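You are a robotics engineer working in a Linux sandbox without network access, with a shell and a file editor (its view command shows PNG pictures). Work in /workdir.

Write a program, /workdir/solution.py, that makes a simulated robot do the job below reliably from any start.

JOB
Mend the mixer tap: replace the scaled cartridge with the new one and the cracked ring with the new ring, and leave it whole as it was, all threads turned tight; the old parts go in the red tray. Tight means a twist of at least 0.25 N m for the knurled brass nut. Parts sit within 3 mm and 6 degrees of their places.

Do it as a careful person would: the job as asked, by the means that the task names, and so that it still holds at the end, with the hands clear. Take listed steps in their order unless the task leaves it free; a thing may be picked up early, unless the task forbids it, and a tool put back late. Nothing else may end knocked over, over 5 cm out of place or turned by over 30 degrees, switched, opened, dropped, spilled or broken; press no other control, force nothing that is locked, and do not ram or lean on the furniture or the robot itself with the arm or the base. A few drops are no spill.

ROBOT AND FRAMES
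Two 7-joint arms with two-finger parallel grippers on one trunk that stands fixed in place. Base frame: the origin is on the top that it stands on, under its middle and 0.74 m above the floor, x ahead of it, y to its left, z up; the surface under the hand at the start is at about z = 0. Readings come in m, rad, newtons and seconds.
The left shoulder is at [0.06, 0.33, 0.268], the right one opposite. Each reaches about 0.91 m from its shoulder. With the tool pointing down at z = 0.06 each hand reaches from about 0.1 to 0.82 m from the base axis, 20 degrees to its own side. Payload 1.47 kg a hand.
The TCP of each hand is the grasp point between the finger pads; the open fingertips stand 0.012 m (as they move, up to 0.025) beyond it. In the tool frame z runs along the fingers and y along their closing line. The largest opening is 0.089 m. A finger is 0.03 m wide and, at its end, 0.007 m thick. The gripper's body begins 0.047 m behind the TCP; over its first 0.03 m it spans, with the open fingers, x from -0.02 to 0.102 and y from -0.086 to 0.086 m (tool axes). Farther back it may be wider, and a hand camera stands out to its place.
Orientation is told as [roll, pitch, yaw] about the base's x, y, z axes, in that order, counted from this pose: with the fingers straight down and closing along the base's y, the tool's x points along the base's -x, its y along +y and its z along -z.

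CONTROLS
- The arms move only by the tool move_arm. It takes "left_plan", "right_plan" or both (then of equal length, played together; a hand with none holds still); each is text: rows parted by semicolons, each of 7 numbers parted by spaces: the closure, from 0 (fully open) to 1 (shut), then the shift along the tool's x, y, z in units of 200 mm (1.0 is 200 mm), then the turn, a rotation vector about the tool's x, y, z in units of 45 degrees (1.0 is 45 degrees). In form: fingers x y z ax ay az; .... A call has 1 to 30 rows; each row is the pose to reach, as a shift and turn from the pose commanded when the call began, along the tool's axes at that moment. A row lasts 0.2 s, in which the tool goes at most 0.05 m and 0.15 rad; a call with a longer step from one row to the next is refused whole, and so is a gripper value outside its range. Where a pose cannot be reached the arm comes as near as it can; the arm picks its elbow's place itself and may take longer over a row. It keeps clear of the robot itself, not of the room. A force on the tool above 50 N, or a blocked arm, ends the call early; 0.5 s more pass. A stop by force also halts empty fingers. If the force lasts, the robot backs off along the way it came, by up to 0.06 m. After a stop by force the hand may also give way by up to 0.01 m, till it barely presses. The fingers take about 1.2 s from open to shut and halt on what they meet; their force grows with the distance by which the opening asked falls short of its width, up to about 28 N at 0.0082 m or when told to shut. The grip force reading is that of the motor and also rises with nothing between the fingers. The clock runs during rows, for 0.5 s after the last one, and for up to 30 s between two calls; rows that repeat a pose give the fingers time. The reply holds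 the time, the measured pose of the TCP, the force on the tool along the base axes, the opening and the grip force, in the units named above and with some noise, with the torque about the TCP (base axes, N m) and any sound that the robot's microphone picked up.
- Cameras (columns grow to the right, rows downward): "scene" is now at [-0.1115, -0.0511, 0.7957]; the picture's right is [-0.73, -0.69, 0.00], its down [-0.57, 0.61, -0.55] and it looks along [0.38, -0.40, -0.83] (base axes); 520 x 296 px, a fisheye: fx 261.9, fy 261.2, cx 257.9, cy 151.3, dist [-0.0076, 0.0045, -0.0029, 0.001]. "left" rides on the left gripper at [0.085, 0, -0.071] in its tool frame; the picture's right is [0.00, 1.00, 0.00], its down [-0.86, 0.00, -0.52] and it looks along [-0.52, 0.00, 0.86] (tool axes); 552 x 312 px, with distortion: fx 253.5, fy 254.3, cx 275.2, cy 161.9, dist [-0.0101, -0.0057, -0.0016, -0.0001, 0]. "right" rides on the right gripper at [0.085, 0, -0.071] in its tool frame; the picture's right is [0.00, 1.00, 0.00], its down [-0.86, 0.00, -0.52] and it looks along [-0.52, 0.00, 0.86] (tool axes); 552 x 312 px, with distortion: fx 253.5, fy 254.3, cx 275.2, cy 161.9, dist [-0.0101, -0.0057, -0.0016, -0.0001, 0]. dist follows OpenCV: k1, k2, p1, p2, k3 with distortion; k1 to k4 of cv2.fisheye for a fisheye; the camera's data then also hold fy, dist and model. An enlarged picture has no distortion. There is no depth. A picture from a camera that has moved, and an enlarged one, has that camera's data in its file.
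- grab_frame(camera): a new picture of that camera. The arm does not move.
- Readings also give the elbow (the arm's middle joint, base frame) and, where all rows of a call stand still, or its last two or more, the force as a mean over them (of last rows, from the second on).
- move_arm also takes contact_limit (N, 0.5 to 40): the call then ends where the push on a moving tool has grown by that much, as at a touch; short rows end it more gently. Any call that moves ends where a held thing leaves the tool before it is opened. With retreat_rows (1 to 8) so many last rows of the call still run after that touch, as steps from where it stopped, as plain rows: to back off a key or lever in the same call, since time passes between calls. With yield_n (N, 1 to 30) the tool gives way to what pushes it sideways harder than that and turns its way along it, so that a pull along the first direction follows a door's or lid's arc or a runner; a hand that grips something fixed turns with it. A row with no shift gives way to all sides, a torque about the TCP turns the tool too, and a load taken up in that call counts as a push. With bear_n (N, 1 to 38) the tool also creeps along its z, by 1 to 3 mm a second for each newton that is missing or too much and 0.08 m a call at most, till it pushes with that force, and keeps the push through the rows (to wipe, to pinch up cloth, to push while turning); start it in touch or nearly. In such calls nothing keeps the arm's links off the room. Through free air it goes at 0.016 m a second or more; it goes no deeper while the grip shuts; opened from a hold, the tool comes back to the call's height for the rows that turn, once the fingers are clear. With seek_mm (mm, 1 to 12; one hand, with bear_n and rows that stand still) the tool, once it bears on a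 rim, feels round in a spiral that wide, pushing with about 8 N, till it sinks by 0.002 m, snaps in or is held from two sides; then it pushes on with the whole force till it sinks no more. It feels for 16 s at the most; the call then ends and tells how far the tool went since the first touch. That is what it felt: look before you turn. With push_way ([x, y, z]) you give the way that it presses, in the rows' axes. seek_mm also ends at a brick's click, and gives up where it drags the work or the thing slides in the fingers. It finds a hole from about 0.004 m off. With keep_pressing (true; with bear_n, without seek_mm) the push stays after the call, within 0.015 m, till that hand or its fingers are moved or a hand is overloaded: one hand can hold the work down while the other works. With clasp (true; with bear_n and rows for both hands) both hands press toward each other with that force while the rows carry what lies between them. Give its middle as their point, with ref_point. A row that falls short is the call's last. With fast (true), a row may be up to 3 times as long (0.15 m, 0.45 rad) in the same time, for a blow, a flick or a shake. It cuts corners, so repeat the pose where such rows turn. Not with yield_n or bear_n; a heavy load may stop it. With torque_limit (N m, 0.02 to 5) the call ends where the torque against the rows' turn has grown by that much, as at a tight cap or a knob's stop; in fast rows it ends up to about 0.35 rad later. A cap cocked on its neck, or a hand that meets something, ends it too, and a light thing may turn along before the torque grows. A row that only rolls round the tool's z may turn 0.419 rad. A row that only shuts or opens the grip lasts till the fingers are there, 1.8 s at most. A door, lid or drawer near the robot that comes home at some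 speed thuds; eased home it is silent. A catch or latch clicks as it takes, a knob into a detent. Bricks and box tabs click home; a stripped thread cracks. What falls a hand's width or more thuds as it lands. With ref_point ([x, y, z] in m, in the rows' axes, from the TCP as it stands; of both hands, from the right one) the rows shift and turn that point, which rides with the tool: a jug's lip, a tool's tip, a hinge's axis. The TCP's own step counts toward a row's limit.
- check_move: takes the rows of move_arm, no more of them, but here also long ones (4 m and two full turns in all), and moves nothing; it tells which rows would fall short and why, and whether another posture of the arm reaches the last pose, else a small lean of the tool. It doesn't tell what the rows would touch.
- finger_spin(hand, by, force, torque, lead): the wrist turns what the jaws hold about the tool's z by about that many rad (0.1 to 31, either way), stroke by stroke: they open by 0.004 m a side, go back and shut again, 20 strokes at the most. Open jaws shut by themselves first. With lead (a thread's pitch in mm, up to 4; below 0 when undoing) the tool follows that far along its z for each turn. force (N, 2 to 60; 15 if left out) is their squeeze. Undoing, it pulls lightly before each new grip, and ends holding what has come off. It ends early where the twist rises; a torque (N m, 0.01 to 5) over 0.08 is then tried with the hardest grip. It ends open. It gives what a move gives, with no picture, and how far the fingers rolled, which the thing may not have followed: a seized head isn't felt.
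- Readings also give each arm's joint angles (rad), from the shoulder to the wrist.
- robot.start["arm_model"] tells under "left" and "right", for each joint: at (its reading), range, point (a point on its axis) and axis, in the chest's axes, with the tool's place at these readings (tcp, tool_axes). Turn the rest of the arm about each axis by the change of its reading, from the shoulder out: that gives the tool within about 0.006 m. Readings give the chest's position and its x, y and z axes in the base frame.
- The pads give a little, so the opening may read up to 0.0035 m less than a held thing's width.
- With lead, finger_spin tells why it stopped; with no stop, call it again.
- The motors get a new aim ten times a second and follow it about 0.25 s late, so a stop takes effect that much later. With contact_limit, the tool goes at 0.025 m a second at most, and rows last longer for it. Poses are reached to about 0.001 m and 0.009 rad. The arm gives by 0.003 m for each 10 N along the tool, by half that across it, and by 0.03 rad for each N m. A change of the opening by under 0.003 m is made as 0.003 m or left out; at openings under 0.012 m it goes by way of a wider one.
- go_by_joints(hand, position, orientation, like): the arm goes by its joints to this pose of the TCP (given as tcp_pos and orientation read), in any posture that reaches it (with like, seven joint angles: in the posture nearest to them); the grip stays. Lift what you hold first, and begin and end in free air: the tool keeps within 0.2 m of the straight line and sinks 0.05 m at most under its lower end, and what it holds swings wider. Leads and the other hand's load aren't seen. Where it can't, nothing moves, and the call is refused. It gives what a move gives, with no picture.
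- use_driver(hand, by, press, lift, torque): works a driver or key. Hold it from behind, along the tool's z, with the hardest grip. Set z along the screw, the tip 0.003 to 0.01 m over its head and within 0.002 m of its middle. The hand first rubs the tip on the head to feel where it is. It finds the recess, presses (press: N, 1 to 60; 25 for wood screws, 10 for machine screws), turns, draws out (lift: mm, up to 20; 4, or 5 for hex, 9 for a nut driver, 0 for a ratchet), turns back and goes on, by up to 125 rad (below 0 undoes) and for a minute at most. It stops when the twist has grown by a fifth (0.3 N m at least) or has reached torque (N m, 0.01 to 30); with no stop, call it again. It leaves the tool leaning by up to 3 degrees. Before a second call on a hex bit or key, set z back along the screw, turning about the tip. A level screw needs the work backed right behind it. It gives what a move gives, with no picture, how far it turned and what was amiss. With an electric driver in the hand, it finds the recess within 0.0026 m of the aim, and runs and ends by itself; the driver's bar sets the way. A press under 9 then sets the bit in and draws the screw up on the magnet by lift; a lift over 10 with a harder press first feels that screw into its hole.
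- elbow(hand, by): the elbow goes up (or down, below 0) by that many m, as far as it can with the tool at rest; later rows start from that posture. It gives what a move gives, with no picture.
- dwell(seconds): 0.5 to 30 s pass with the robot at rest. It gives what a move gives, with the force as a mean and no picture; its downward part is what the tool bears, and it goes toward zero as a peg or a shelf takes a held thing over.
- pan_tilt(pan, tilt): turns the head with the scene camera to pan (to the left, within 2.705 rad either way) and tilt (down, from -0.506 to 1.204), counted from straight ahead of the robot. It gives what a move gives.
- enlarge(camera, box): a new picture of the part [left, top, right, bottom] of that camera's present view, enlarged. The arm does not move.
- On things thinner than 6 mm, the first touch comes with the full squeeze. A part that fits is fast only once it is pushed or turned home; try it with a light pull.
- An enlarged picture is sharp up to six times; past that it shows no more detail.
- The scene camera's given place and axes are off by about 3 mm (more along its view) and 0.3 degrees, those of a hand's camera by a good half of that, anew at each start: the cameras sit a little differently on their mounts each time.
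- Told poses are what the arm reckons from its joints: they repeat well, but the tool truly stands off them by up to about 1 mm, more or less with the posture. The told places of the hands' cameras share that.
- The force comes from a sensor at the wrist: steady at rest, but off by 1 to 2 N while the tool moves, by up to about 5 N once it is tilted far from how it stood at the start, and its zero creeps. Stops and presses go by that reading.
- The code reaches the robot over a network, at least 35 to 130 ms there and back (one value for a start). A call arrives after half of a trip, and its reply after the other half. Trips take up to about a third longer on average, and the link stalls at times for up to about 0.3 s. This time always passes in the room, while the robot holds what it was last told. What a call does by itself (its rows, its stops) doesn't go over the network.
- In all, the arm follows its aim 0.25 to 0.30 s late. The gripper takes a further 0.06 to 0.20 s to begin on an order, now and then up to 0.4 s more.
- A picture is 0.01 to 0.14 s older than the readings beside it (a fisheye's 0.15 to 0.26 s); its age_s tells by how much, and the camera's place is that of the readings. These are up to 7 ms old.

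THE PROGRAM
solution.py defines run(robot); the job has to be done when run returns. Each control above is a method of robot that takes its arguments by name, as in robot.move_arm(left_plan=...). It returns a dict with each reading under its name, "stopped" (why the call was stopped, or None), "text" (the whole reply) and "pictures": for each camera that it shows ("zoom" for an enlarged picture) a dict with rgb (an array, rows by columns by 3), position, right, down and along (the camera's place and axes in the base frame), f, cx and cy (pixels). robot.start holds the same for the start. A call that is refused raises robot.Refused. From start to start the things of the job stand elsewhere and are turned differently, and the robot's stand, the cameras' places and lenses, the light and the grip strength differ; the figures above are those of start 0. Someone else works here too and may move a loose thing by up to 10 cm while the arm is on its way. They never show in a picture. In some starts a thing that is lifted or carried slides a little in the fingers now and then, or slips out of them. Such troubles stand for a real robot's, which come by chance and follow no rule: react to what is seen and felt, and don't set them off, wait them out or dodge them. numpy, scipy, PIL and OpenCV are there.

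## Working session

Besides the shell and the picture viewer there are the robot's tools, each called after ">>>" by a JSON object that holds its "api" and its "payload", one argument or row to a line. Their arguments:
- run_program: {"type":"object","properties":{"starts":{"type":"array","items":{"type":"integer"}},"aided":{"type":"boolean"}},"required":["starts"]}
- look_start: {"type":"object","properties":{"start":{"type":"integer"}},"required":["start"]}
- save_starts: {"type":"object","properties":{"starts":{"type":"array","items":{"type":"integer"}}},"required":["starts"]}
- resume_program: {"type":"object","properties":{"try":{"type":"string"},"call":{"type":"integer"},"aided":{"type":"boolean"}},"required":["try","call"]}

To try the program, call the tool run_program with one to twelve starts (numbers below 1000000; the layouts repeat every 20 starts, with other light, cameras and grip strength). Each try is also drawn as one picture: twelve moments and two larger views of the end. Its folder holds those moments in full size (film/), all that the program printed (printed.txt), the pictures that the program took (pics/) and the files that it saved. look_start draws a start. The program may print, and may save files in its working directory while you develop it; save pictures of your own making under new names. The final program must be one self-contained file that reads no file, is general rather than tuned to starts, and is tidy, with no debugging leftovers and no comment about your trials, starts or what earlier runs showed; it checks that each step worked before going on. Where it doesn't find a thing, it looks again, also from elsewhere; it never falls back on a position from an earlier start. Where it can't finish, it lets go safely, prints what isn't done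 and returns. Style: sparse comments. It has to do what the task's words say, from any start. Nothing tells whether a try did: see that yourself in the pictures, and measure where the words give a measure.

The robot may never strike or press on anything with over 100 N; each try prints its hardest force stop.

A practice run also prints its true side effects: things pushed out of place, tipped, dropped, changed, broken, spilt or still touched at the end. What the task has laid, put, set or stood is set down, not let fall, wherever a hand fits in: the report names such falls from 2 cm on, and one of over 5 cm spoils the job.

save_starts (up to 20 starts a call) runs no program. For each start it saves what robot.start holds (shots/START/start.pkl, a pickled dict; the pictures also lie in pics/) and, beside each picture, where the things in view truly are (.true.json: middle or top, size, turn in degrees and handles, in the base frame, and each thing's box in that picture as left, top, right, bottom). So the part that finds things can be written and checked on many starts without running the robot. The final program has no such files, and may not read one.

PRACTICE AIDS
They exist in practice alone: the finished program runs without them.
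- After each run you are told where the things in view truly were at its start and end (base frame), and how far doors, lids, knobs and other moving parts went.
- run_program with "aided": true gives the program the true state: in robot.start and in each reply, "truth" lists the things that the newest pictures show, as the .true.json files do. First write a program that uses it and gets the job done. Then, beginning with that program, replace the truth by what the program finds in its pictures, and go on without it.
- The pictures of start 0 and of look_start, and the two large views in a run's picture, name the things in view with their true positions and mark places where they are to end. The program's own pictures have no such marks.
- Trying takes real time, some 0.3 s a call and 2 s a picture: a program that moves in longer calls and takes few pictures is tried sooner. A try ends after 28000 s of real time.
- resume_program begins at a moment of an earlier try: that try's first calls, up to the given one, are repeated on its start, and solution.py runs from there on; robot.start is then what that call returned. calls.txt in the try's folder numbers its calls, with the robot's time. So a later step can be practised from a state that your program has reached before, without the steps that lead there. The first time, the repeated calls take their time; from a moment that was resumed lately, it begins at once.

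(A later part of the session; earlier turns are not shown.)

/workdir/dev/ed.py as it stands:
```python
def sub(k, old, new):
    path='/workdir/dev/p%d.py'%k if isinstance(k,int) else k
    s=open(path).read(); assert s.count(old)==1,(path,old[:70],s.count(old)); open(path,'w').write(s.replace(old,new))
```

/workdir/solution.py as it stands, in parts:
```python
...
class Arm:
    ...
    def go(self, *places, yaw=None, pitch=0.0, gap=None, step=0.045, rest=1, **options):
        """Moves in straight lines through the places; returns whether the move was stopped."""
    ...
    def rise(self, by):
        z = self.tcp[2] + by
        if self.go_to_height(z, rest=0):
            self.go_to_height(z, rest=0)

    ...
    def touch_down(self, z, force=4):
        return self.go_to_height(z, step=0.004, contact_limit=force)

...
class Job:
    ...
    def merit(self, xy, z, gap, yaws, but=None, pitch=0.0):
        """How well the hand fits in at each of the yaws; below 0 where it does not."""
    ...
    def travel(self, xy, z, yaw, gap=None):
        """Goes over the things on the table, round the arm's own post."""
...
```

>>> {"api": "run_program", "payload": {
  "starts": [1,4,7,10,13,18],
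  "aided": true
}}

```text
start 1: the program ran to its end; ended at 876 s after 506 calls; force stops 0; side effects: none; picture: runs/048_start1/film.png
truly, at the start (base frame, m): mixer tap body middle [0.219, 0.055, 0.054], turned -74.0 degrees; new cartridge middle [0.279, 0.34, 0.037], turned -82.0 degrees; new ring middle [0.291, 0.271, 0.008], turned -82.0 degrees; chrome cover middle [0.202, 0.114, 0.113], turned -74.0 degrees; chrome lever middle [0.212, 0.08, 0.147], turned -74.0 degrees; scrap tray top [0.266, -0.251, 0.004], turned -85.0 degrees; parts tray middle [0.286, 0.306, 0.006], turned -82.0 degrees; leaflet middle [0.514, 0.026, 0.133], turned -82.0 degrees; red tray middle [0.266, -0.251, 0.013], turned -85.0 degrees
truly, at the end (base frame, m): mixer tap body middle [0.21, 0.088, 0.054], turned -76.0 degrees; knurled brass nut middle [0.195, 0.148, 0.111], turned -81.0 degrees; chrome cover middle [0.201, 0.133, 0.131], turned -91.0 degrees; chrome lever middle [0.255, 0.573, 0.014], turned -79.0 degrees; scaled cartridge middle [0.194, 0.148, 0.111], turned -76.0 degrees; cracked ring middle [0.195, 0.148, 0.116], turned -76.0 degrees; scrap tray top [0.266, -0.251, 0.004], turned -85.0 degrees; parts tray middle [0.286, 0.306, 0.006], turned -82.0 degrees; leaflet middle [0.514, 0.026, 0.133], turned -82.0 degrees; red tray middle [0.266, -0.251, 0.013], turned -85.0 degrees
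lever 72 ok 90[18]:90/t90 G270,0h 123[19]:90/t90 push 135[8]:0/t0
lever 144 ok 163[19]:180/t177 G0,-1T 198[21]:90/t90 push 211[8]:0/t0
lever 221 ok 239[18]:180/t177 G90,0h 271[18]:180/t177 G0,-1T 306[21]:90/t90 push 319[8]:0/t0
cover 350 FAIL ot get the cover intap ([0.201, 0.133, 0.131], 41)
finished
real 1014 sim 876.1 calls 502

start 4: the program ran to its end; ended at 1365 s after 789 calls; force stops 0; side effects: mixer lever was dropped, not set down; mixer nut was dropped, not set down; picture: runs/048_start4/film.png
truly, at the start (base frame, m): mixer tap body middle [0.23, -0.192, 0.054], turned -116.0 degrees; new cartridge middle [0.261, 0.148, 0.037], turned -86.0 degrees; new ring middle [0.268, 0.078, 0.008], turned -86.0 degrees; chrome cover middle [0.257, -0.137, 0.113], turned -116.0 degrees; chrome lever middle [0.242, -0.168, 0.147], turned -116.0 degrees; leaflet middle [0.473, -0.22, 0.133], turned -85.0 degrees; red tray middle [0.247, -0.453, 0.013], turned -101.0 degrees; parts tray middle [0.265, 0.113, 0.006], turned -86.0 degrees
truly, at the end (base frame, m): mixer tap body middle [0.23, -0.193, 0.054], turned -116.0 degrees; new cartridge middle [0.261, 0.155, 0.037], turned -85.0 degrees; new ring middle [0.25, 0.1, 0.008], turned -107.0 degrees; knurled brass nut middle [0.335, -0.482, 0.013], turned 74.0 degrees; chrome cover middle [0.232, -0.623, 0.018], turned -133.0 degrees; chrome lever middle [0.356, -0.567, 0.009], turned 86.0 degrees; scaled cartridge middle [0.256, -0.137, 0.111], turned -116.0 degrees; cracked ring middle [0.257, -0.138, 0.116], turned -116.0 degrees; scrap tray top [0.247, -0.453, 0.004], turned -101.0 degrees; red tray middle [0.247, -0.453, 0.013], turned -101.0 degrees; leaflet middle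 [0.473, -0.22, 0.133], turned -85.0 degrees; red towel middle [0.349, 0.49, 0.023], its own corners [[0.388, 0.52, 0.006], [0.394, 0.607, 0.015], [0.361, 0.477, 0.056], [0.271, 0.373, 0.001]], 20% lying open
lever 104 ok 133[24]:0/t0 G0,0h 155[7]:0/t0
lever 165 ok 172[7]:0/t0 G0,0h 193[7]:0/t0
cover 205 ok 250[41]:180/t180 G0,0 278[14]:180/t180 G0,-1T 309[17]:90/t90 G0,0T 336[14]:0/t0
cover 346 ok 367[21]:90/t90 G0,0T 396[14]:0/t0
cover 406 ok 420[14]:180/t174 G0,-1T 452[18]:90/t90 G0,0T 480[15]:0/t0
nut 546 FAIL cap 597[47]:90/t90 G270,0 634[21]:90/t90 G0,0T 765[120]:157/t164 x300,0 drag ([0.336, -0.483, 0.013], 180)
finished
real 1500 sim 1364.8 calls 780

start 7: the program ran to its end; ended at 610 s after 332 calls; force stops 0; side effects: none; picture: runs/048_start7/film.png
truly, at the start (base frame, m): mixer tap body middle [0.3, -0.299, 0.054], turned -100.0 degrees; new cartridge middle [0.346, 0.019, 0.037], turned -99.0 degrees; new ring middle [0.337, -0.051, 0.008], turned -99.0 degrees; chrome cover middle [0.311, -0.238, 0.113], turned -100.0 degrees; chrome lever middle [0.305, -0.272, 0.147], turned -100.0 degrees; scrap tray top [0.401, -0.558, 0.004], turned -107.0 degrees; leaflet middle [0.56, -0.166, 0.133], turned -99.0 degrees; parts tray middle [0.342, -0.016, 0.006], turned -99.0 degrees; red tray middle [0.401, -0.558, 0.013], turned -107.0 degrees
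truly, at the end (base frame, m): mixer tap body middle [0.3, -0.299, 0.054], turned -99.0 degrees; new cartridge middle [0.346, 0.019, 0.037], turned -99.0 degrees; new ring middle [0.337, -0.051, 0.008], turned -99.0 degrees; chrome cover middle [0.31, -0.238, 0.113], turned -99.0 degrees; chrome lever middle [0.182, 0.142, 0.015], turned 55.0 degrees; scrap tray top [0.401, -0.558, 0.004], turned -107.0 degrees; parts tray middle [0.342, -0.016, 0.006], turned -99.0 degrees; red towel middle [0.448, 0.391, 0.023], its own corners [[0.488, 0.42, 0.006], [0.494, 0.508, 0.015], [0.461, 0.377, 0.056], [0.371, 0.273, 0.001]], 20% lying open
lever 66 FAIL cap 91[21]:180/t177 x90,0h x90,0h drag 133[21]:180/t177 drag 159[21]:180/t177 drag 185[21]:180/t177 G120,0 219[19]:180/t177 G0,-1T 254[21]:90/t90 279[23]:90/t90 304[23]:90/t90 329[23]:90/t90 ([0.182, 0.142, 0.015], 90)
finished
real 799 sim 610.2 calls 331

start 10: the program ran to its end; ended at 1347 s after 854 calls; force stops 0; side effects: none; picture: runs/048_start10/film.png
truly, at the start (base frame, m): mixer tap body middle [0.32, -0.323, 0.054], turned -138.0 degrees; new cartridge middle [0.371, -0.01, 0.037], turned -100.0 degrees; new ring middle [0.361, -0.079, 0.008], turned -100.0 degrees; chrome cover middle [0.366, -0.281, 0.113], turned -138.0 degrees; chrome lever middle [0.34, -0.305, 0.147], turned -138.0 degrees; scrap tray top [0.336, -0.563, 0.004], turned -120.0 degrees; red tray middle [0.336, -0.563, 0.013], turned -120.0 degrees; parts tray middle [0.367, -0.044, 0.006], turned -100.0 degrees; leaflet middle [0.565, -0.298, 0.133], turned -87.0 degrees
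truly, at the end (base frame, m): mixer tap body middle [0.32, -0.323, 0.054], turned -138.0 degrees; new cartridge middle [0.371, -0.009, 0.037], turned -100.0 degrees; new ring middle [0.361, -0.077, 0.008], turned -99.0 degrees; knurled brass nut middle [0.366, -0.281, 0.111], turned -138.0 degrees; chrome cover middle [0.559, -0.991, 0.018], turned 71.0 degrees; chrome lever middle [0.18, 0.064, 0.014], turned -179.0 degrees; scrap tray top [0.336, -0.563, 0.004], turned -120.0 degrees; red tray middle [0.336, -0.563, 0.013], turned -120.0 degrees; leaflet middle [0.57, -0.298, 0.133], turned -89.0 degrees
lever 118 ok 224[102]:180/t177 G0,0 258[19]:180/t177 G0,-1T 292[20]:-90/t90 push 305[8]:0/t0
cover 342 ok 370[23]:90/t90 G0,0T 400[14]:0/t0
cover 410 ok 501[91]:180/t180 G0,-1T 554[39]:90/t90 G0,0T 580[14]:0/t0
cover 591 FAIL cap ([0.559, -0.991, 0.018], 0)
finished
real 1645 sim 1344.5 calls 847

start 13: the program ran to its end; ended at 826 s after 528 calls; force stops 0; side effects: none; picture: runs/048_start13/film.png
truly, at the start (base frame, m): mixer tap body middle [0.339, 0.012, 0.054], turned -140.0 degrees; new cartridge middle [0.385, 0.347, 0.037], turned -79.0 degrees; new ring middle [0.399, 0.279, 0.008], turned -79.0 degrees; chrome cover middle [0.386, 0.051, 0.113], turned -140.0 degrees; chrome lever middle [0.359, 0.029, 0.147], turned -140.0 degrees; scrap tray top [0.396, -0.224, 0.004], turned -90.0 degrees; red tray middle [0.396, -0.224, 0.013], turned -90.0 degrees; leaflet middle [0.588, 0.079, 0.133], turned -87.0 degrees; parts tray middle [0.393, 0.313, 0.006], turned -79.0 degrees
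truly, at the end (base frame, m): 
lever 85 ok 104[19]:-90/t90 push 117[8]:0/t0
lever 127 ok 145[18]:180/t177 G0,-1T 180[20]:-90/t90 push 192[8]:0/t0
lever 204 ok 217[8]:0/t0 G180,0h 240[7]:0/t0
cover 253 FAIL cap 488[231]:90/t143 drag 509[15]:180/t136 G0,0 ([0.344, 0.469, 0.018], 180)
finished
real 1018 sim 826.1 calls 523

start 18: the program ran to its end; ended at 1247 s after 707 calls; force stops 0; side effects: mixer nut was dropped, not set down; mixer lever was dropped, not set down; picture: runs/048_start18/film.png
truly, at the start (base frame, m): mixer tap body middle [0.201, -0.033, 0.054], turned -109.0 degrees; new cartridge middle [0.348, 0.287, 0.037], turned -68.0 degrees; new ring middle [0.375, 0.222, 0.008], turned -68.0 degrees; chrome cover middle [0.221, 0.026, 0.113], turned -109.0 degrees; chrome lever middle [0.209, -0.007, 0.147], turned -109.0 degrees; scrap tray top [0.314, -0.291, 0.004], turned -104.0 degrees; leaflet middle [0.536, -0.145, 0.133], turned -97.0 degrees; parts tray middle [0.362, 0.255, 0.006], turned -68.0 degrees; red tray middle [0.314, -0.291, 0.013], turned -104.0 degrees
truly, at the end (base frame, m): mixer tap body middle [0.2, -0.031, 0.054], turned -108.0 degrees; new cartridge middle [0.348, 0.287, 0.037], turned -68.0 degrees; new ring middle [0.375, 0.222, 0.008], turned -68.0 degrees; knurled brass nut middle [0.501, 0.37, 0.013], turned -61.0 degrees; chrome cover middle [0.473, 0.269, 0.018], turned 20.0 degrees; chrome lever middle [0.354, 0.42, 0.014], turned -172.0 degrees; scaled cartridge middle [0.219, 0.028, 0.111], turned -108.0 degrees; cracked ring middle [0.22, 0.028, 0.116], turned -108.0 degrees; scrap tray top [0.314, -0.291, 0.004], turned -104.0 degrees; parts tray middle [0.362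, 0.255, 0.006], turned -68.0 degrees; red towel middle [0.448, 0.641, 0.023], its own corners [[0.488, 0.67, 0.006], [0.494, 0.758, 0.015], [0.461, 0.627, 0.056], [0.37, 0.523, 0.001]], 20% lying open
lever 74 ok 92[18]:90/t90 push 105[8]:0/t43 G180,0h 127[7]:0/t0
lever 137 ok 156[19]:180/t170 G60,0 191[21]:180/t177 G0,-1T 226[20]:90/t90 push 250[20]:90/t90 push 262[8]:0/t0
lever 288 ok 307[19]:-90/t90 push 320[8]:0/t0
cover 334 ok 396[62]:180/t180 G0,-1T 427[17]:90/t90 G0,0T 454[14]:0/t0
cover 486 ok 500[14]:180/t179 G0,-1T 530[17]:90/t90 G0,0T 557[14]:0/t0
nut 625 ok 640[15]:180/t180 G0,-1T 672[17]:90/t90 G0,0T 698[13]:0/t0
finished
real 1447 sim 1246.7 calls 698
```

```bash
cd /workdir && cat dev/L.sh; . dev/L.sh; L 048_start7 245 285 230
```

```text
F='s/discard[:a-z_]*\/pick[:a-z_]*\///; s/put_aside[:a-z_]*\/pick[:a-z_]*\///; s/locate\///; s/:[a-z_]*//; s/<lambda>\///; s/search\/look_out\///; s/knurled brass //; s/chrome //; s/stops so far.*//; s/{.name.*//; s/the commanded pose is now.*//'
L () { awk -v a=$2 -v b=$3 '/^[0-9]/{n=$1} n>=a && n<=b' /workdir/runs/$1/log.txt | grep -v "^[0-9]* pic" | grep -v judge | sed "$F"'; s/, /,/g; s/\b0\.\([0-9]\)/.\1/g; s/ M \[[^]]*\]//; s/stopped in row \([0-9]*\) ([a-z]* hand): the force on the tool changed.*/CONTACT\1/; s/{.contact_limit.*}/cl/; s/   */ /g' | cut -c1-${4:-150}; }
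251 483.0 confirm/travel r [.1897,.1091,.2356] [.002,-.002,-.455] F [-.2,.1,.2] g .0889 0
252 484.2 confirm/travel r [.1899,.1082,.2001] [.002,-.002,-.457] F [-.2,.1,.1] g .0889 0
 FOUND (162.8 113.2 .0 y-34.6 s0.32 t90) 
255 486.9 topple/travel r [.1902,.1329,.1997] [-.004,.005,-.608] F [-.5,.2,-.3] g .0 10
256 487.9 topple/travel r [.1578,.1326,.1824] [-.002,.005,-.571] F [-.1,.3,.1] g .0 18 right hand out of reach,approached as far as the arm can: row 2 (row 2: the arm would meet the other arm; short by .029 m and .017 rad)
 RAISE Miss the right hand cannot reach [.13 .13 .1 ] topple/travel
257 488.8 travel r [.1905,.1321,.2005] [-.002,.007,-.572] F [-.4,.4,-.1] g .0 19
258 491.4 travel r [.1902,.1133,.1993] [.005,.002,-1.854] F [-.2,.3,-.3] g .0889 0
259 492.6 travel r [.19,.1129,.2351] [.005,.002,-1.854] F [.2,.1,-.1] g .0889 0
 find_dots (350.0 22.0 .0 y0.0 s0.00) -> None
 find_dots (-228.7 -109.6 .0 y0.0 s0.00) -> None
 find_dots (508.8 -342.1 .0 y0.0 s0.00) -> None
264 495.0 travel r [.19,.1128,.235] [.005,.002,-1.854] F [.0,.0,-.1] g .0889 0
275 522.1 confirm/travel r [.1899,.1129,.2346] [-.001,.004,-.459] F [-.5,-.1,.0] g .0889 0
276 523.4 confirm/travel r [.19,.1126,.2003] [-.001,.004,-.461] F [-.3,.1,.0] g .0889 0
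 FOUND (162.9 113.3 .0 y-34.7 s0.31 t90) 
280 526.6 topple/travel r [.19,.133,.1996] [.0,-.002,-.609] F [.0,.1,.0] g .0 20
281 527.6 topple/travel r [.1588,.1323,.1834] [-.002,-.002,-.571] F [-.2,.6,-.3] g .0 22 right hand out of reach,approached as far as the arm can: row 2 (row 2: the arm would meet the other arm; short by .03 m and .017 rad)
 RAISE Miss the right hand cannot reach [.13 .13 .1 ] topple/travel
282 528.5 travel r [.1898,.1323,.2002] [.0,-.002,-.571] F [-.1,.0,-.1] g .0 23
283 531.1 travel r [.19,.1133,.1992] [.0,-.002,-1.853] F [-.2,.3,-.1] g .0889 0
284 532.3 travel r [.19,.1138,.2353] [.0,-.002,-1.855] F [-.5,-.2,-.4] g .0889 0
```

```bash
cd /workdir && cat dev/ed.py && cat > /tmp/e.py <<'EOF'
import sys; sys.path.insert(0,'/workdir/dev')
from ed import sub
sub(4,'''        if merit.max() < 0:
            return False
        self.travel(start[:2], start[2] + 0.04, yaws[merit.argmax()], 0)
        blocked = arm.touch_down(start[2]) or arm.go(start + 0.015 * way, end, step=0.003, contact_limit=8)
        arm.rise(0.06)
        return not blocked
''','''        if merit.max() < 0:
            return False
        blocked = True
        with suppress(Miss):
            self.travel(start[:2], start[2] + 0.04, yaws[merit.argmax()], 0)
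            blocked = arm.touch_down(start[2]) or arm.go(start + 0.015 * way, end, step=0.003, contact_limit=8)
        arm.rise(0.06)
        return not blocked
''')
sub(4,'''        self.arm = self.table = self.held = self.grip = self.bias = None
        self.failed_at = []
''','''        self.arm = self.table = self.held = self.grip = None
        self.bias, self.failed_at = np.zeros(3), []
''')
EOF
python3 /tmp/e.py && dev/fin && awk 'length>120' solution.py | wc -l && python3 -m pyflakes solution.py 2>&1 | head; grep -n "print\|open(\|truth\|start" solution.py
```

```text
def sub(k, old, new):
    path='/workdir/dev/p%d.py'%k if isinstance(k,int) else k
    s=open(path).read(); assert s.count(old)==1,(path,old[:70],s.count(old)); open(path,'w').write(s.replace(old,new))
1605 solution.py
0
python3.13: No module named pyflakes
520:        printed = np.where(ndi.binary_dilation(red > 0.3, iterations=5), 0 * busy, warm + busy)
522:            printed[outside(self.parts_tray, CELLS, TRAY) < 0.01] = 0
523:        self.leaflet = find_leaflet(printed)
555:            for a, r in part.footprint:
596:        self.take_over(robot.start)
597:        self.lens = robot.start["pictures"][hand]
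784:    def footprint(self):
1256:        start = pose.place - (part.height / 2 + 0.02) * way + [0, 0, 1.65 * part.radius + FINGERTIP]
1257:        end, yaws = start + (part.height + 0.022) * way + [0, 0, 0.008], pose.yaw + ALL_YAWS[::6]
1258:        merit = self.merit(start[:2], start[2], 0, yaws)
1263:            self.travel(start[:2], start[2] + 0.04, yaws[merit.argmax()], 0)
1264:            blocked = arm.touch_down(start[2]) or arm.go(start + 0.015 * way, end, step=0.003, contact_limit=8)
1315:        for a, r, low in [(a, r + 0.025, 0) for a, r in part.footprint] + [(0, 0.125, 0.085)]:
1406:        start, weight = arm.tcp[2], 2.5
1409:            risen = arm.tcp[2] - start
1415:        arm.go_to_height(start, step=0.003)
1459:        discs = hand_discs(part.hold, part.opening) + [(a * ahead, 0, r, 0) for a, r in part.footprint]
1603:        print(f"Stopped: {trouble}. Not done: {', '.join(left) or 'the last look'}.")
1605:        print("The tap is mended, and the old parts are in the red tray.")
```

```bash
cd /workdir && . dev/L.sh; L 048_start1 345 400 170 | head -60
```

```text
345 641.0 pick l [.2019,.116,.127] [-.007,.0,-2.595] F [-.8,-.8,.5] g .0533 27
346 641.8 pick/pull_off l [.2019,.116,.127] [-.007,.0,-2.597] F [.8,-3.3,-5.0] g .0533 27
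347 642.6 pick/pull_off l [.2015,.1158,.1312] [-.006,.002,-2.595] F [-.7,-.2,-.2] g .0533 26 heard: pop
 TRUTH cover [.201,.116,.117] -74.0 0 [.099,.136]
348 643.9 park/set_down/travel l [.2016,.1164,.1998] [-.007,.0,-2.596] F [-.5,-1.0,-.3] g .0533 14
 TRUTH cover [.201,.116,.185] -74.0 0 [.166,.203]
 TESTDROP cover 1
349 646.1 park/set_down/travel l [.2409,.0569,.1998] [-.003,.005,-2.953] F [-.4,-.6,.3] g .0655 0
 RAISE Slipped it slipped out of the fingers park/set_down/travel
350 647.1 l [.2409,.0569,.1998] [-.003,.005,-2.953] F [-.5,-.6,.3] g .0736 0
351 648.1 feel_for/travel l [.2017,.1158,.1997] [.005,-.005,-2.88] F [-.6,-.9,.0] g .0736 0
352 649.3 feel_for/travel l [.2012,.1165,.2161] [.0,.002,-2.88] F [-.7,-.4,.3] g .0736 0
353 650.9 feel_for l [.2012,.1165,.216] [.0,.002,-2.88] F [-.6,-.5,.3] g .0259 0
354 653.8 feel_for l cl [.2018,.1161,.1796] [.001,.0,-2.88] F [.3,-1.1,1.2] g .0259 0 CONTACT12
 TRUTH cover [.207,.102,.132] -93.0 37 [.097,.167]
355 654.6 feel_for l [.2015,.1165,.2001] [.001,.002,-2.88] F [-.5,-1.0,-.1] g .0259 0
 TRUTH cover [.208,.102,.131] -93.0 40 [.095,.167]
356 656.5 sight_tap/travel l [.2016,.1161,.1943] [.0,.001,-2.869] F [-.5,-.9,.4] g .0887 0
 fit cover_and_stem_outline (201.6 115.8 118.6 y-74.1 s0.00) -> (207.6 110.1 118.6 y-74.1 s0.06)
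358 657.8 sight_tap/travel l [.2016,.1161,.1943] [.0,.0,-2.869] F [-.5,-.8,.4] g .0887 0
 fit cover_and_stem_outline (201.6 115.8 118.6 y-74.1 s0.00) -> (200.3 97.9 118.6 y-74.1 s0.10)
360 659.7 sight_tap/sight_plate/travel l [.1898,.0689,.2505] [-.003,-.002,-2.882] F [-.5,-.4,-.2] g .0887 0
 fit plate_outline (201.6 115.8 .0 y-74.1 s0.00) -> (201.7 116.3 .0 y-74.1 s0.31)
 fit plate_outline (201.6 115.8 .0 y-74.1 s0.00) -> (201.7 116.3 .0 y-74.1 s0.31)
362 666.4 sight_tap/travel l [.2018,.1166,.2504] [.001,.003,2.222] F [-.3,-.9,.7] g .0887 0
363 667.8 sight_tap/travel l [.2015,.1165,.1943] [.002,.0,2.217] F [-.2,-.5,.2] g .0887 0
 fit cover_and_stem_outline (201.7 116.3 118.6 y-74.1 s0.00) -> (194.6 120.4 118.6 y-74.1 s0.04)
365 668.8 reach_round/travel l [.2011,.1164,.1999] [.002,-.002,2.215] F [-.8,-.3,-.1] g .0887 0
366 671.1 reach_round/travel l [.202,.1162,.1997] [.002,-.002,-2.861] F [-.7,-.8,.2] g .0756 0
367 672.4 reach_round/travel l [.2019,.1162,.1893] [.002,-.002,-2.864] F [-.5,-.6,.4] g .0756 0
368 675.1 reach_round l cl [.2019,.1161,.1513] [.002,-.002,-2.864] F [-.6,-1.4,1.0] g .076 0
 fit cover_and_stem_outline (201.7 116.3 118.6 y-74.1 s0.00) -> (204.2 114.4 118.6 y-74.1 s0.04)
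370 677.4 put_aside/pick l [.2048,.1092,.1646] [.026,.007,-2.859] F [-3.2,-7.0,22.4] g .0403 26
 TRUTH mixer tap body [.218,.058,.054] -75.0 0 [.0,.107]
 TRUTH nut [.201,.118,.111] -77.0 0 [.098,.124]
 TRUTH cover [.207,.104,.131] -96.0 39 [.095,.167]
371 679.9 put_aside/pick l [.2046,.1091,.1685] [.024,.007,-2.852] F [-.6,-.4,.7] g .0763 0
 RAISE Miss the fingers did not get the cover put_aside/pick
372 681.3 feel_for/travel l [.2012,.1189,.2088] [-.014,-.004,-2.86] F [-.4,-.8,.0] g .0763 0
373 682.9 feel_for l [.2012,.1188,.2087] [-.014,-.004,-2.86] F [-.4,-.7,.0] g .0256 0
374 685.5 feel_for l cl [.2009,.1184,.1801] [-.014,-.004,-2.86] F [-.7,-.7,.8] g .0256 0 CONTACT10
 TRUTH cover [.207,.104,.132] -95.0 37 [.096,.167]
375 686.2 feel_for l [.2009,.1184,.2008] [-.013,-.002,-2.861] F [-.4,-.2,.3] g .0256 0
 TRUTH cover [.207,.103,.131] -95.0 39 [.095,.167]
376 687.5 sight_tap/travel l [.2018,.1163,.1949] [.0,.0,-2.868] F [-.8,-.3,.5] g .0887 1
 fit cover_and_stem_outline (201.7 116.3 119.1 y-74.1 s0.00) -> (210.8 108.9 119.1 y-74.1 s0.09)
378 688.9 sight_tap/travel l [.2018,.1164,.1949] [.0,.0,-2.868] F [-.7,-.2,.4] g .0887 0
 fit cover_and_stem_outline (201.7 116.3 119.1 y-74.1 s0.00) -> (200.1 99.7 119.1 y-74.1 s0.11)
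380 690.8 sight_tap/sight_plate/travel l [.1897,.0703,.25] [.003,.004,-2.876] F [-.6,-.5,.2] g .0887 0
 fit plate_outline (201.7 116.3 .0 y-74.1 s0.31) -> (201.7 117.8 .0 y-74.3 s0.31)
 fit plate_outline (201.7 116.3 .0 y-74.1 s0.31) -> (201.7 117.8 .0 y-74.3 s0.31)
382 697.7 sight_tap/travel l [.2015,.1177,.2498] [.0,.002,2.215] F [-.9,-.7,.3] g .0887 0
383 699.0 sight_tap/travel l [.2017,.1181,.1954] [-.002,.0,2.219] F [-.4,-.8,.6] g .0887 0
 fit cover_and_stem_outline (201.7 117.8 119.1 y-74.3 s0.00) -> (195.1 122.4 119.1 y-74.3 s0.05)
385 700.0 reach_round/travel l [.2014,.1184,.2005] [.0,.002,2.219] F [-.4,-.5,.1] g .0887 0
386 702.4 reach_round/travel l [.2014,.1179,.2001] [-.002,.0,-2.861] F [-.4,-.6,.3] g .076 0
387 703.6 reach_round/travel l [.2018,.1178,.1899] [-.002,.0,-2.864] F [-.7,-.4,.1] g .076 0
388 706.4 reach_round l cl [.2021,.1174,.1509] [-.002,.0,-2.864] F [-.6,-.9,.7] g .076 0
 fit cover_and_stem_outline (201.7 117.8 119.1 y-74.3 s0.00) -> (203.9 120.2 119.1 y-74.3 s0.04)
390 708.4 put_aside/pick l [.2049,.1115,.1628] [.023,.002,-2.863] F [-2.8,-5.4,20.2] g .0436 27
```

```bash
cd /workdir && cp solution.py dev/final_c.py && md5sum solution.py
```

```text
7180f448f0207a1d2cea2fe6318cd98f  solution.py
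```

>>> {"api": "run_program", "payload": {
  "starts": [93,94,95,96,97,98,99,100,101,102,103,104]
}}

```text
start 93: the program ran to its end; ended at 667 s after 376 calls; force stops 0; side effects: none; picture: runs/049_start93/film.png
truly, at the start (base frame, m): mixer tap body middle [0.339, 0.012, 0.054], turned -140.0 degrees; new cartridge middle [0.384, 0.347, 0.037], turned -79.0 degrees; new ring middle [0.399, 0.279, 0.008], turned -79.0 degrees; chrome cover middle [0.386, 0.051, 0.113], turned -140.0 degrees; chrome lever middle [0.359, 0.029, 0.147], turned -140.0 degrees; scrap tray top [0.396, -0.224, 0.004], turned -90.0 degrees; red tray middle [0.396, -0.224, 0.013], turned -90.0 degrees; leaflet middle [0.588, 0.079, 0.133], turned -87.0 degrees; parts tray middle [0.393, 0.313, 0.006], turned -79.0 degrees
truly, at the end (base frame, m): mixer tap body middle [0.337, 0.012, 0.054], turned -140.0 degrees; new cartridge middle [0.384, 0.053, 0.111], turned -141.0 degrees; chrome cover middle [0.385, 0.052, 0.113], turned -138.0 degrees; chrome lever middle [0.358, 0.03, 0.147], turned -141.0 degrees; scaled cartridge middle [0.396, -0.264, 0.037], turned -180.0 degrees; cracked ring middle [0.396, -0.219, 0.008], turned -104.0 degrees; scrap tray top [0.396, -0.224, 0.004], turned -90.0 degrees
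The tap is mended, and the old parts are in the red tray.

start 94: the program ran to its end; ended at 640 s after 352 calls; force stops 0; side effects: none; picture: runs/049_start94/film.png
truly, at the start (base frame, m): mixer tap body middle [0.334, -0.38, 0.054], turned -127.0 degrees; new cartridge middle [0.333, -0.027, 0.037], turned -80.0 degrees; new ring middle [0.346, -0.095, 0.008], turned -80.0 degrees; chrome cover middle [0.371, -0.33, 0.113], turned -127.0 degrees; chrome lever middle [0.35, -0.358, 0.147], turned -127.0 degrees; scrap tray top [0.342, -0.647, 0.004], turned -92.0 degrees; parts tray middle [0.34, -0.061, 0.006], turned -80.0 degrees; leaflet middle [0.587, -0.374, 0.133], turned -91.0 degrees; red tray middle [0.342, -0.647, 0.013], turned -92.0 degrees
truly, at the end (base frame, m): mixer tap body middle [0.331, -0.379, 0.054], turned -126.0 degrees; new cartridge middle [0.366, -0.328, 0.111], turned -123.0 degrees; new ring middle [0.367, -0.328, 0.116], turned 165.0 degrees; chrome cover middle [0.367, -0.329, 0.113], turned -122.0 degrees; chrome lever middle [0.347, -0.357, 0.147], turned -126.0 degrees; scaled cartridge middle [0.345, -0.604, 0.037], turned -179.0 degrees; cracked ring middle [0.34, -0.652, 0.008], turned 151.0 degrees; scrap tray top [0.342, -0.647, 0.004], turned -92.0 degrees; red tray middle [0.342, -0.647, 0.013], turned -92.0 degrees
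The tap is mended, and the old parts are in the red tray.

start 95: the program ran to its end; ended at 667 s after 359 calls; force stops 0; side effects: none; picture: runs/049_start95/film.png
truly, at the start (base frame, m): mixer tap body middle [0.309, -0.033, 0.054], turned -95.0 degrees; new cartridge middle [0.383, 0.297, 0.037], turned -100.0 degrees; new ring middle [0.373, 0.228, 0.008], turned -100.0 degrees; chrome cover middle [0.314, 0.029, 0.113], turned -95.0 degrees; chrome lever middle [0.311, -0.006, 0.147], turned -95.0 degrees; scrap tray top [0.321, -0.312, 0.004], turned -104.0 degrees; leaflet middle [0.525, -0.092, 0.133], turned -91.0 degrees; parts tray middle [0.378, 0.263, 0.006], turned -100.0 degrees; red tray middle [0.321, -0.312, 0.013], turned -104.0 degrees
truly, at the end (base frame, m): mixer tap body middle [0.308, -0.032, 0.054], turned -94.0 degrees; new cartridge middle [0.311, 0.03, 0.111], turned -94.0 degrees; chrome cover middle [0.312, 0.03, 0.113], turned -92.0 degrees; chrome lever middle [0.309, -0.005, 0.147], turned -94.0 degrees; scaled cartridge middle [0.309, -0.352, 0.037], turned -149.0 degrees; cracked ring middle [0.322, -0.307, 0.008], turned -73.0 degrees; scrap tray top [0.321, -0.312, 0.004], turned -104.0 degrees; red towel middle [0.448, 0.641, 0.023], its own corners [[0.488, 0.67, 0.006], [0.494, 0.758, 0.015], [0.461, 0.627, 0.056], [0.37, 0.523, 0.001]], 20% lying open
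The tap is mended, and the old parts are in the red tray.

start 96: the program ran to its end; ended at 583 s after 348 calls; force stops 0; side effects: none; picture: runs/049_start96/film.png
truly, at the start (base frame, m): mixer tap body middle [0.284, -0.314, 0.054], turned -99.0 degrees; new cartridge middle [0.276, 0.068, 0.037], turned -85.0 degrees; new ring middle [0.285, -0.001, 0.008], turned -85.0 degrees; chrome cover middle [0.294, -0.253, 0.113], turned -99.0 degrees; chrome lever middle [0.289, -0.287, 0.147], turned -99.0 degrees; leaflet middle [0.489, -0.208, 0.133], turned -94.0 degrees; parts tray middle [0.281, 0.034, 0.006], turned -85.0 degrees; red tray middle [0.249, -0.596, 0.013], turned -82.0 degrees
truly, at the end (base frame, m): mixer tap body middle [0.282, -0.314, 0.054], turned -97.0 degrees; new cartridge middle [0.288, -0.252, 0.111], turned -97.0 degrees; new ring middle [0.29, -0.252, 0.116], turned 180.0 degrees; chrome cover middle [0.289, -0.252, 0.113], turned -98.0 degrees; chrome lever middle [0.285, -0.287, 0.147], turned -97.0 degrees; scaled cartridge middle [0.244, -0.553, 0.037], turned -164.0 degrees; cracked ring middle [0.251, -0.602, 0.008], turned -163.0 degrees; scrap tray top [0.249, -0.596, 0.004], turned -82.0 degrees; red tray middle [0.249, -0.596, 0.013], turned -82.0 degrees; red towel middle [0.399, 0.39, 0.023], its own corners [[0.438, 0.42, 0.006], [0.444, 0.507, 0.015], [0.411, 0.377, 0.056], [0.321, 0.273, 0.001]], 20% lying open
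The tap is mended, and the old parts are in the red tray.

start 97: the program ran to its end; ended at 621 s after 342 calls; force stops 0; side effects: none; picture: runs/049_start97/film.png
truly, at the start (base frame, m): mixer tap body middle [0.309, 0.107, 0.054], turned -48.0 degrees; new cartridge middle [0.361, 0.367, 0.037], turned -95.0 degrees; new ring middle [0.356, 0.298, 0.008], turned -95.0 degrees; chrome cover middle [0.267, 0.153, 0.113], turned -48.0 degrees; chrome lever middle [0.291, 0.127, 0.147], turned -48.0 degrees; scrap tray top [0.305, -0.246, 0.004], turned -103.0 degrees; leaflet middle [0.568, 0.084, 0.133], turned -97.0 degrees; red tray middle [0.305, -0.246, 0.013], turned -103.0 degrees; parts tray middle [0.359, 0.332, 0.006], turned -95.0 degrees
truly, at the end (base frame, m): mixer tap body middle [0.307, 0.108, 0.054], turned -48.0 degrees; new cartridge middle [0.265, 0.153, 0.111], turned -47.0 degrees; chrome cover middle [0.266, 0.154, 0.113], turned -48.0 degrees; chrome lever middle [0.289, 0.128, 0.147], turned -47.0 degrees; scaled cartridge middle [0.314, -0.207, 0.037], turned -75.0 degrees; cracked ring middle [0.303, -0.253, 0.008], turned -90.0 degrees; scrap tray top [0.305, -0.246, 0.004], turned -103.0 degrees
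The tap is mended, and the old parts are in the red tray.

start 98: the program ran to its end; ended at 660 s after 366 calls; force stops 0; side effects: none; picture: runs/049_start98/film.png
truly, at the start (base frame, m): mixer tap body middle [0.201, -0.033, 0.054], turned -109.0 degrees; new cartridge middle [0.348, 0.287, 0.037], turned -68.0 degrees; new ring middle [0.375, 0.222, 0.008], turned -68.0 degrees; chrome cover middle [0.221, 0.026, 0.113], turned -109.0 degrees; chrome lever middle [0.209, -0.007, 0.147], turned -109.0 degrees; scrap tray top [0.314, -0.291, 0.004], turned -104.0 degrees; leaflet middle [0.536, -0.145, 0.133], turned -97.0 degrees; red tray middle [0.314, -0.291, 0.013], turned -104.0 degrees; parts tray middle [0.362, 0.255, 0.006], turned -68.0 degrees
truly, at the end (base frame, m): mixer tap body middle [0.2, -0.031, 0.054], turned -108.0 degrees; new cartridge middle [0.218, 0.028, 0.111], turned -109.0 degrees; chrome cover middle [0.219, 0.028, 0.113], turned -103.0 degrees; chrome lever middle [0.208, -0.005, 0.147], turned -108.0 degrees; scaled cartridge middle [0.306, -0.328, 0.037], turned -165.0 degrees; cracked ring middle [0.317, -0.283, 0.008], turned -119.0 degrees; scrap tray top [0.314, -0.291, 0.004], turned -104.0 degrees; red towel middle [0.448, 0.641, 0.023], its own corners [[0.488, 0.67, 0.006], [0.494, 0.758, 0.015], [0.461, 0.627, 0.056], [0.37, 0.523, 0.001]], 20% lying open
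The tap is mended, and the old parts are in the red tray.

start 99: the program ran to its end; ended at 676 s after 366 calls; force stops 0; side effects: none; picture: runs/049_start99/film.png
truly, at the start (base frame, m): mixer tap body middle [0.375, -0.004, 0.054], turned -81.0 degrees; new cartridge middle [0.401, 0.317, 0.037], turned -107.0 degrees; new ring middle [0.382, 0.25, 0.008], turned -107.0 degrees; chrome cover middle [0.365, 0.057, 0.113], turned -81.0 degrees; chrome lever middle [0.371, 0.022, 0.147], turned -81.0 degrees; scrap tray top [0.352, -0.282, 0.004], turned -96.0 degrees; red tray middle [0.352, -0.282, 0.013], turned -96.0 degrees; leaflet middle [0.588, -0.07, 0.133], turned -88.0 degrees; parts tray middle [0.392, 0.283, 0.006], turned -107.0 degrees
truly, at the end (base frame, m): mixer tap body middle [0.373, -0.003, 0.054], turned -79.0 degrees; new cartridge middle [0.36, 0.058, 0.111], turned -80.0 degrees; chrome cover middle [0.362, 0.058, 0.113], turned -79.0 degrees; chrome lever middle [0.368, 0.024, 0.147], turned -79.0 degrees; scaled cartridge middle [0.345, -0.32, 0.037], turned -120.0 degrees; cracked ring middle [0.352, -0.275, 0.008], turned -45.0 degrees; scrap tray top [0.352, -0.282, 0.004], turned -96.0 degrees; red towel middle [0.449, 0.64, 0.023], its own corners [[0.488, 0.67, 0.006], [0.494, 0.757, 0.015], [0.461, 0.627, 0.056], [0.371, 0.523, 0.001]], 20% lying open
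The tap is mended, and the old parts are in the red tray.

start 100: the program ran to its end; ended at 647 s after 365 calls; force stops 0; side effects: none; picture: runs/049_start100/film.png
truly, at the start (base frame, m): mixer tap body middle [0.233, -0.371, 0.054], turned -100.0 degrees; new cartridge middle [0.262, -0.045, 0.037], turned -109.0 degrees; new ring middle [0.241, -0.112, 0.008], turned -109.0 degrees; chrome cover middle [0.244, -0.31, 0.113], turned -100.0 degrees; chrome lever middle [0.238, -0.344, 0.147], turned -100.0 degrees; scrap tray top [0.299, -0.698, 0.004], turned -53.0 degrees; leaflet middle [0.468, -0.294, 0.133], turned -86.0 degrees; red tray middle [0.299, -0.698, 0.013], turned -53.0 degrees; parts tray middle [0.252, -0.079, 0.006], turned -109.0 degrees
truly, at the end (base frame, m): mixer tap body middle [0.231, -0.372, 0.054], turned -99.0 degrees; new cartridge middle [0.24, -0.31, 0.111], turned -99.0 degrees; new ring middle [0.242, -0.311, 0.116], turned 151.0 degrees; chrome cover middle [0.242, -0.31, 0.113], turned -98.0 degrees; chrome lever middle [0.237, -0.345, 0.147], turned -98.0 degrees; scaled cartridge middle [0.272, -0.659, 0.037], turned -163.0 degrees; cracked ring middle [0.304, -0.699, 0.008], turned -90.0 degrees; scrap tray top [0.299, -0.698, 0.004], turned -53.0 degrees; leaflet middle [0.468, -0.294, 0.133], turned -86.0 degrees
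The tap is mended, and the old parts are in the red tray.

start 101: the program ran to its end; ended at 603 s after 353 calls; force stops 0; side effects: none; picture: runs/049_start101/film.png
truly, at the start (base frame, m): mixer tap body middle [0.219, 0.055, 0.054], turned -74.0 degrees; new cartridge middle [0.279, 0.34, 0.037], turned -82.0 degrees; new ring middle [0.291, 0.271, 0.008], turned -82.0 degrees; chrome cover middle [0.202, 0.114, 0.113], turned -74.0 degrees; chrome lever middle [0.212, 0.08, 0.147], turned -74.0 degrees; scrap tray top [0.266, -0.251, 0.004], turned -85.0 degrees; leaflet middle [0.514, 0.026, 0.133], turned -82.0 degrees; parts tray middle [0.286, 0.306, 0.006], turned -82.0 degrees; red tray middle [0.266, -0.251, 0.013], turned -85.0 degrees
truly, at the end (base frame, m): mixer tap body middle [0.218, 0.059, 0.054], turned -74.0 degrees; new cartridge middle [0.2, 0.118, 0.111], turned -74.0 degrees; chrome cover middle [0.201, 0.119, 0.113], turned -75.0 degrees; chrome lever middle [0.21, 0.085, 0.147], turned -75.0 degrees; scaled cartridge middle [0.259, -0.21, 0.037], turned -90.0 degrees; cracked ring middle [0.265, -0.257, 0.008], turned -106.0 degrees; scrap tray top [0.266, -0.251, 0.004], turned -85.0 degrees; red towel middle [0.398, 0.691, 0.023], its own corners [[0.438, 0.72, 0.006], [0.444, 0.808, 0.015], [0.411, 0.677, 0.056], [0.32, 0.573, 0.001]], 20% lying open
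The tap is mended, and the old parts are in the red tray.

start 102: the program ran to its end; ended at 655 s after 361 calls; force stops 0; side effects: none; picture: runs/049_start102/film.png
truly, at the start (base frame, m): mixer tap body middle [0.405, 0.065, 0.054], turned -126.0 degrees; new cartridge middle [0.407, 0.344, 0.037], turned -88.0 degrees; new ring middle [0.411, 0.274, 0.008], turned -88.0 degrees; chrome cover middle [0.441, 0.115, 0.113], turned -126.0 degrees; chrome lever middle [0.42, 0.087, 0.147], turned -126.0 degrees; scrap tray top [0.344, -0.27, 0.004], turned -76.0 degrees; parts tray middle [0.41, 0.309, 0.006], turned -88.0 degrees; red tray middle [0.344, -0.27, 0.013], turned -76.0 degrees; leaflet middle [0.632, -0.025, 0.133], turned -89.0 degrees
truly, at the end (base frame, m): mixer tap body middle [0.403, 0.068, 0.054], turned -125.0 degrees; new cartridge middle [0.437, 0.12, 0.111], turned -124.0 degrees; chrome cover middle [0.438, 0.119, 0.113], turned -123.0 degrees; chrome lever middle [0.418, 0.09, 0.147], turned -124.0 degrees; scaled cartridge middle [0.333, -0.225, 0.037], turned -149.0 degrees; cracked ring middle [0.345, -0.273, 0.008], turned -74.0 degrees; scrap tray top [0.344, -0.27, 0.004], turned -76.0 degrees
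The tap is mended, and the old parts are in the red tray.

start 103: the program ran to its end; ended at 611 s after 344 calls; force stops 0; side effects: none; picture: runs/049_start103/film.png
truly, at the start (base frame, m): mixer tap body middle [0.238, -0.255, 0.054], turned -133.0 degrees; new cartridge middle [0.335, 0.054, 0.037], turned -82.0 degrees; new ring middle [0.347, -0.015, 0.008], turned -82.0 degrees; chrome cover middle [0.28, -0.21, 0.113], turned -133.0 degrees; chrome lever middle [0.256, -0.235, 0.147], turned -133.0 degrees; leaflet middle [0.536, -0.15, 0.133], turned -89.0 degrees; parts tray middle [0.342, 0.02, 0.006], turned -82.0 degrees; red tray middle [0.256, -0.561, 0.013], turned -97.0 degrees
truly, at the end (base frame, m): mixer tap body middle [0.235, -0.255, 0.054], turned -131.0 degrees; new cartridge middle [0.276, -0.207, 0.111], turned -132.0 degrees; new ring middle [0.277, -0.208, 0.116], turned 146.0 degrees; chrome cover middle [0.276, -0.208, 0.113], turned -132.0 degrees; chrome lever middle [0.254, -0.235, 0.147], turned -131.0 degrees; scaled cartridge middle [0.262, -0.516, 0.037], turned 150.0 degrees; cracked ring middle [0.256, -0.566, 0.008], turned 105.0 degrees; scrap tray top [0.256, -0.561, 0.004], turned -97.0 degrees; red tray middle [0.256, -0.561, 0.013], turned -97.0 degrees; red towel middle [0.399, 0.39, 0.023], its own corners [[0.438, 0.42, 0.006], [0.444, 0.507, 0.015], [0.411, 0.377, 0.056], [0.321, 0.273, 0.001]], 20% lying open
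The tap is mended, and the old parts are in the red tray.

start 104: the program ran to its end; ended at 647 s after 348 calls; force stops 0; side effects: none; picture: runs/049_start104/film.png
truly, at the start (base frame, m): mixer tap body middle [0.23, -0.192, 0.054], turned -116.0 degrees; new cartridge middle [0.261, 0.148, 0.037], turned -86.0 degrees; new ring middle [0.268, 0.078, 0.008], turned -86.0 degrees; chrome cover middle [0.257, -0.137, 0.113], turned -116.0 degrees; chrome lever middle [0.242, -0.168, 0.147], turned -116.0 degrees; scrap tray top [0.247, -0.453, 0.004], turned -101.0 degrees; red tray middle [0.247, -0.453, 0.013], turned -101.0 degrees; leaflet middle [0.473, -0.219, 0.133], turned -85.0 degrees; parts tray middle [0.265, 0.113, 0.006], turned -86.0 degrees
truly, at the end (base frame, m): mixer tap body middle [0.229, -0.195, 0.054], turned -116.0 degrees; new cartridge middle [0.255, -0.139, 0.111], turned -115.0 degrees; new ring middle [0.257, -0.14, 0.116], turned 15.0 degrees; chrome cover middle [0.256, -0.14, 0.113], turned -115.0 degrees; chrome lever middle [0.241, -0.171, 0.147], turned -116.0 degrees; scaled cartridge middle [0.256, -0.409, 0.037], turned 180.0 degrees; cracked ring middle [0.247, -0.457, 0.008], turned -135.0 degrees; scrap tray top [0.247, -0.453, 0.004], turned -101.0 degrees; red towel middle [0.348, 0.491, 0.023], its own corners [[0.388, 0.52, 0.006], [0.394, 0.608, 0.015], [0.361, 0.477, 0.056], [0.27, 0.373, 0.001]], 20% lying open; red tray middle [0.247, -0.453, 0.013], turned -101.0 degrees
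The tap is mended, and the old parts are in the red tray.
```

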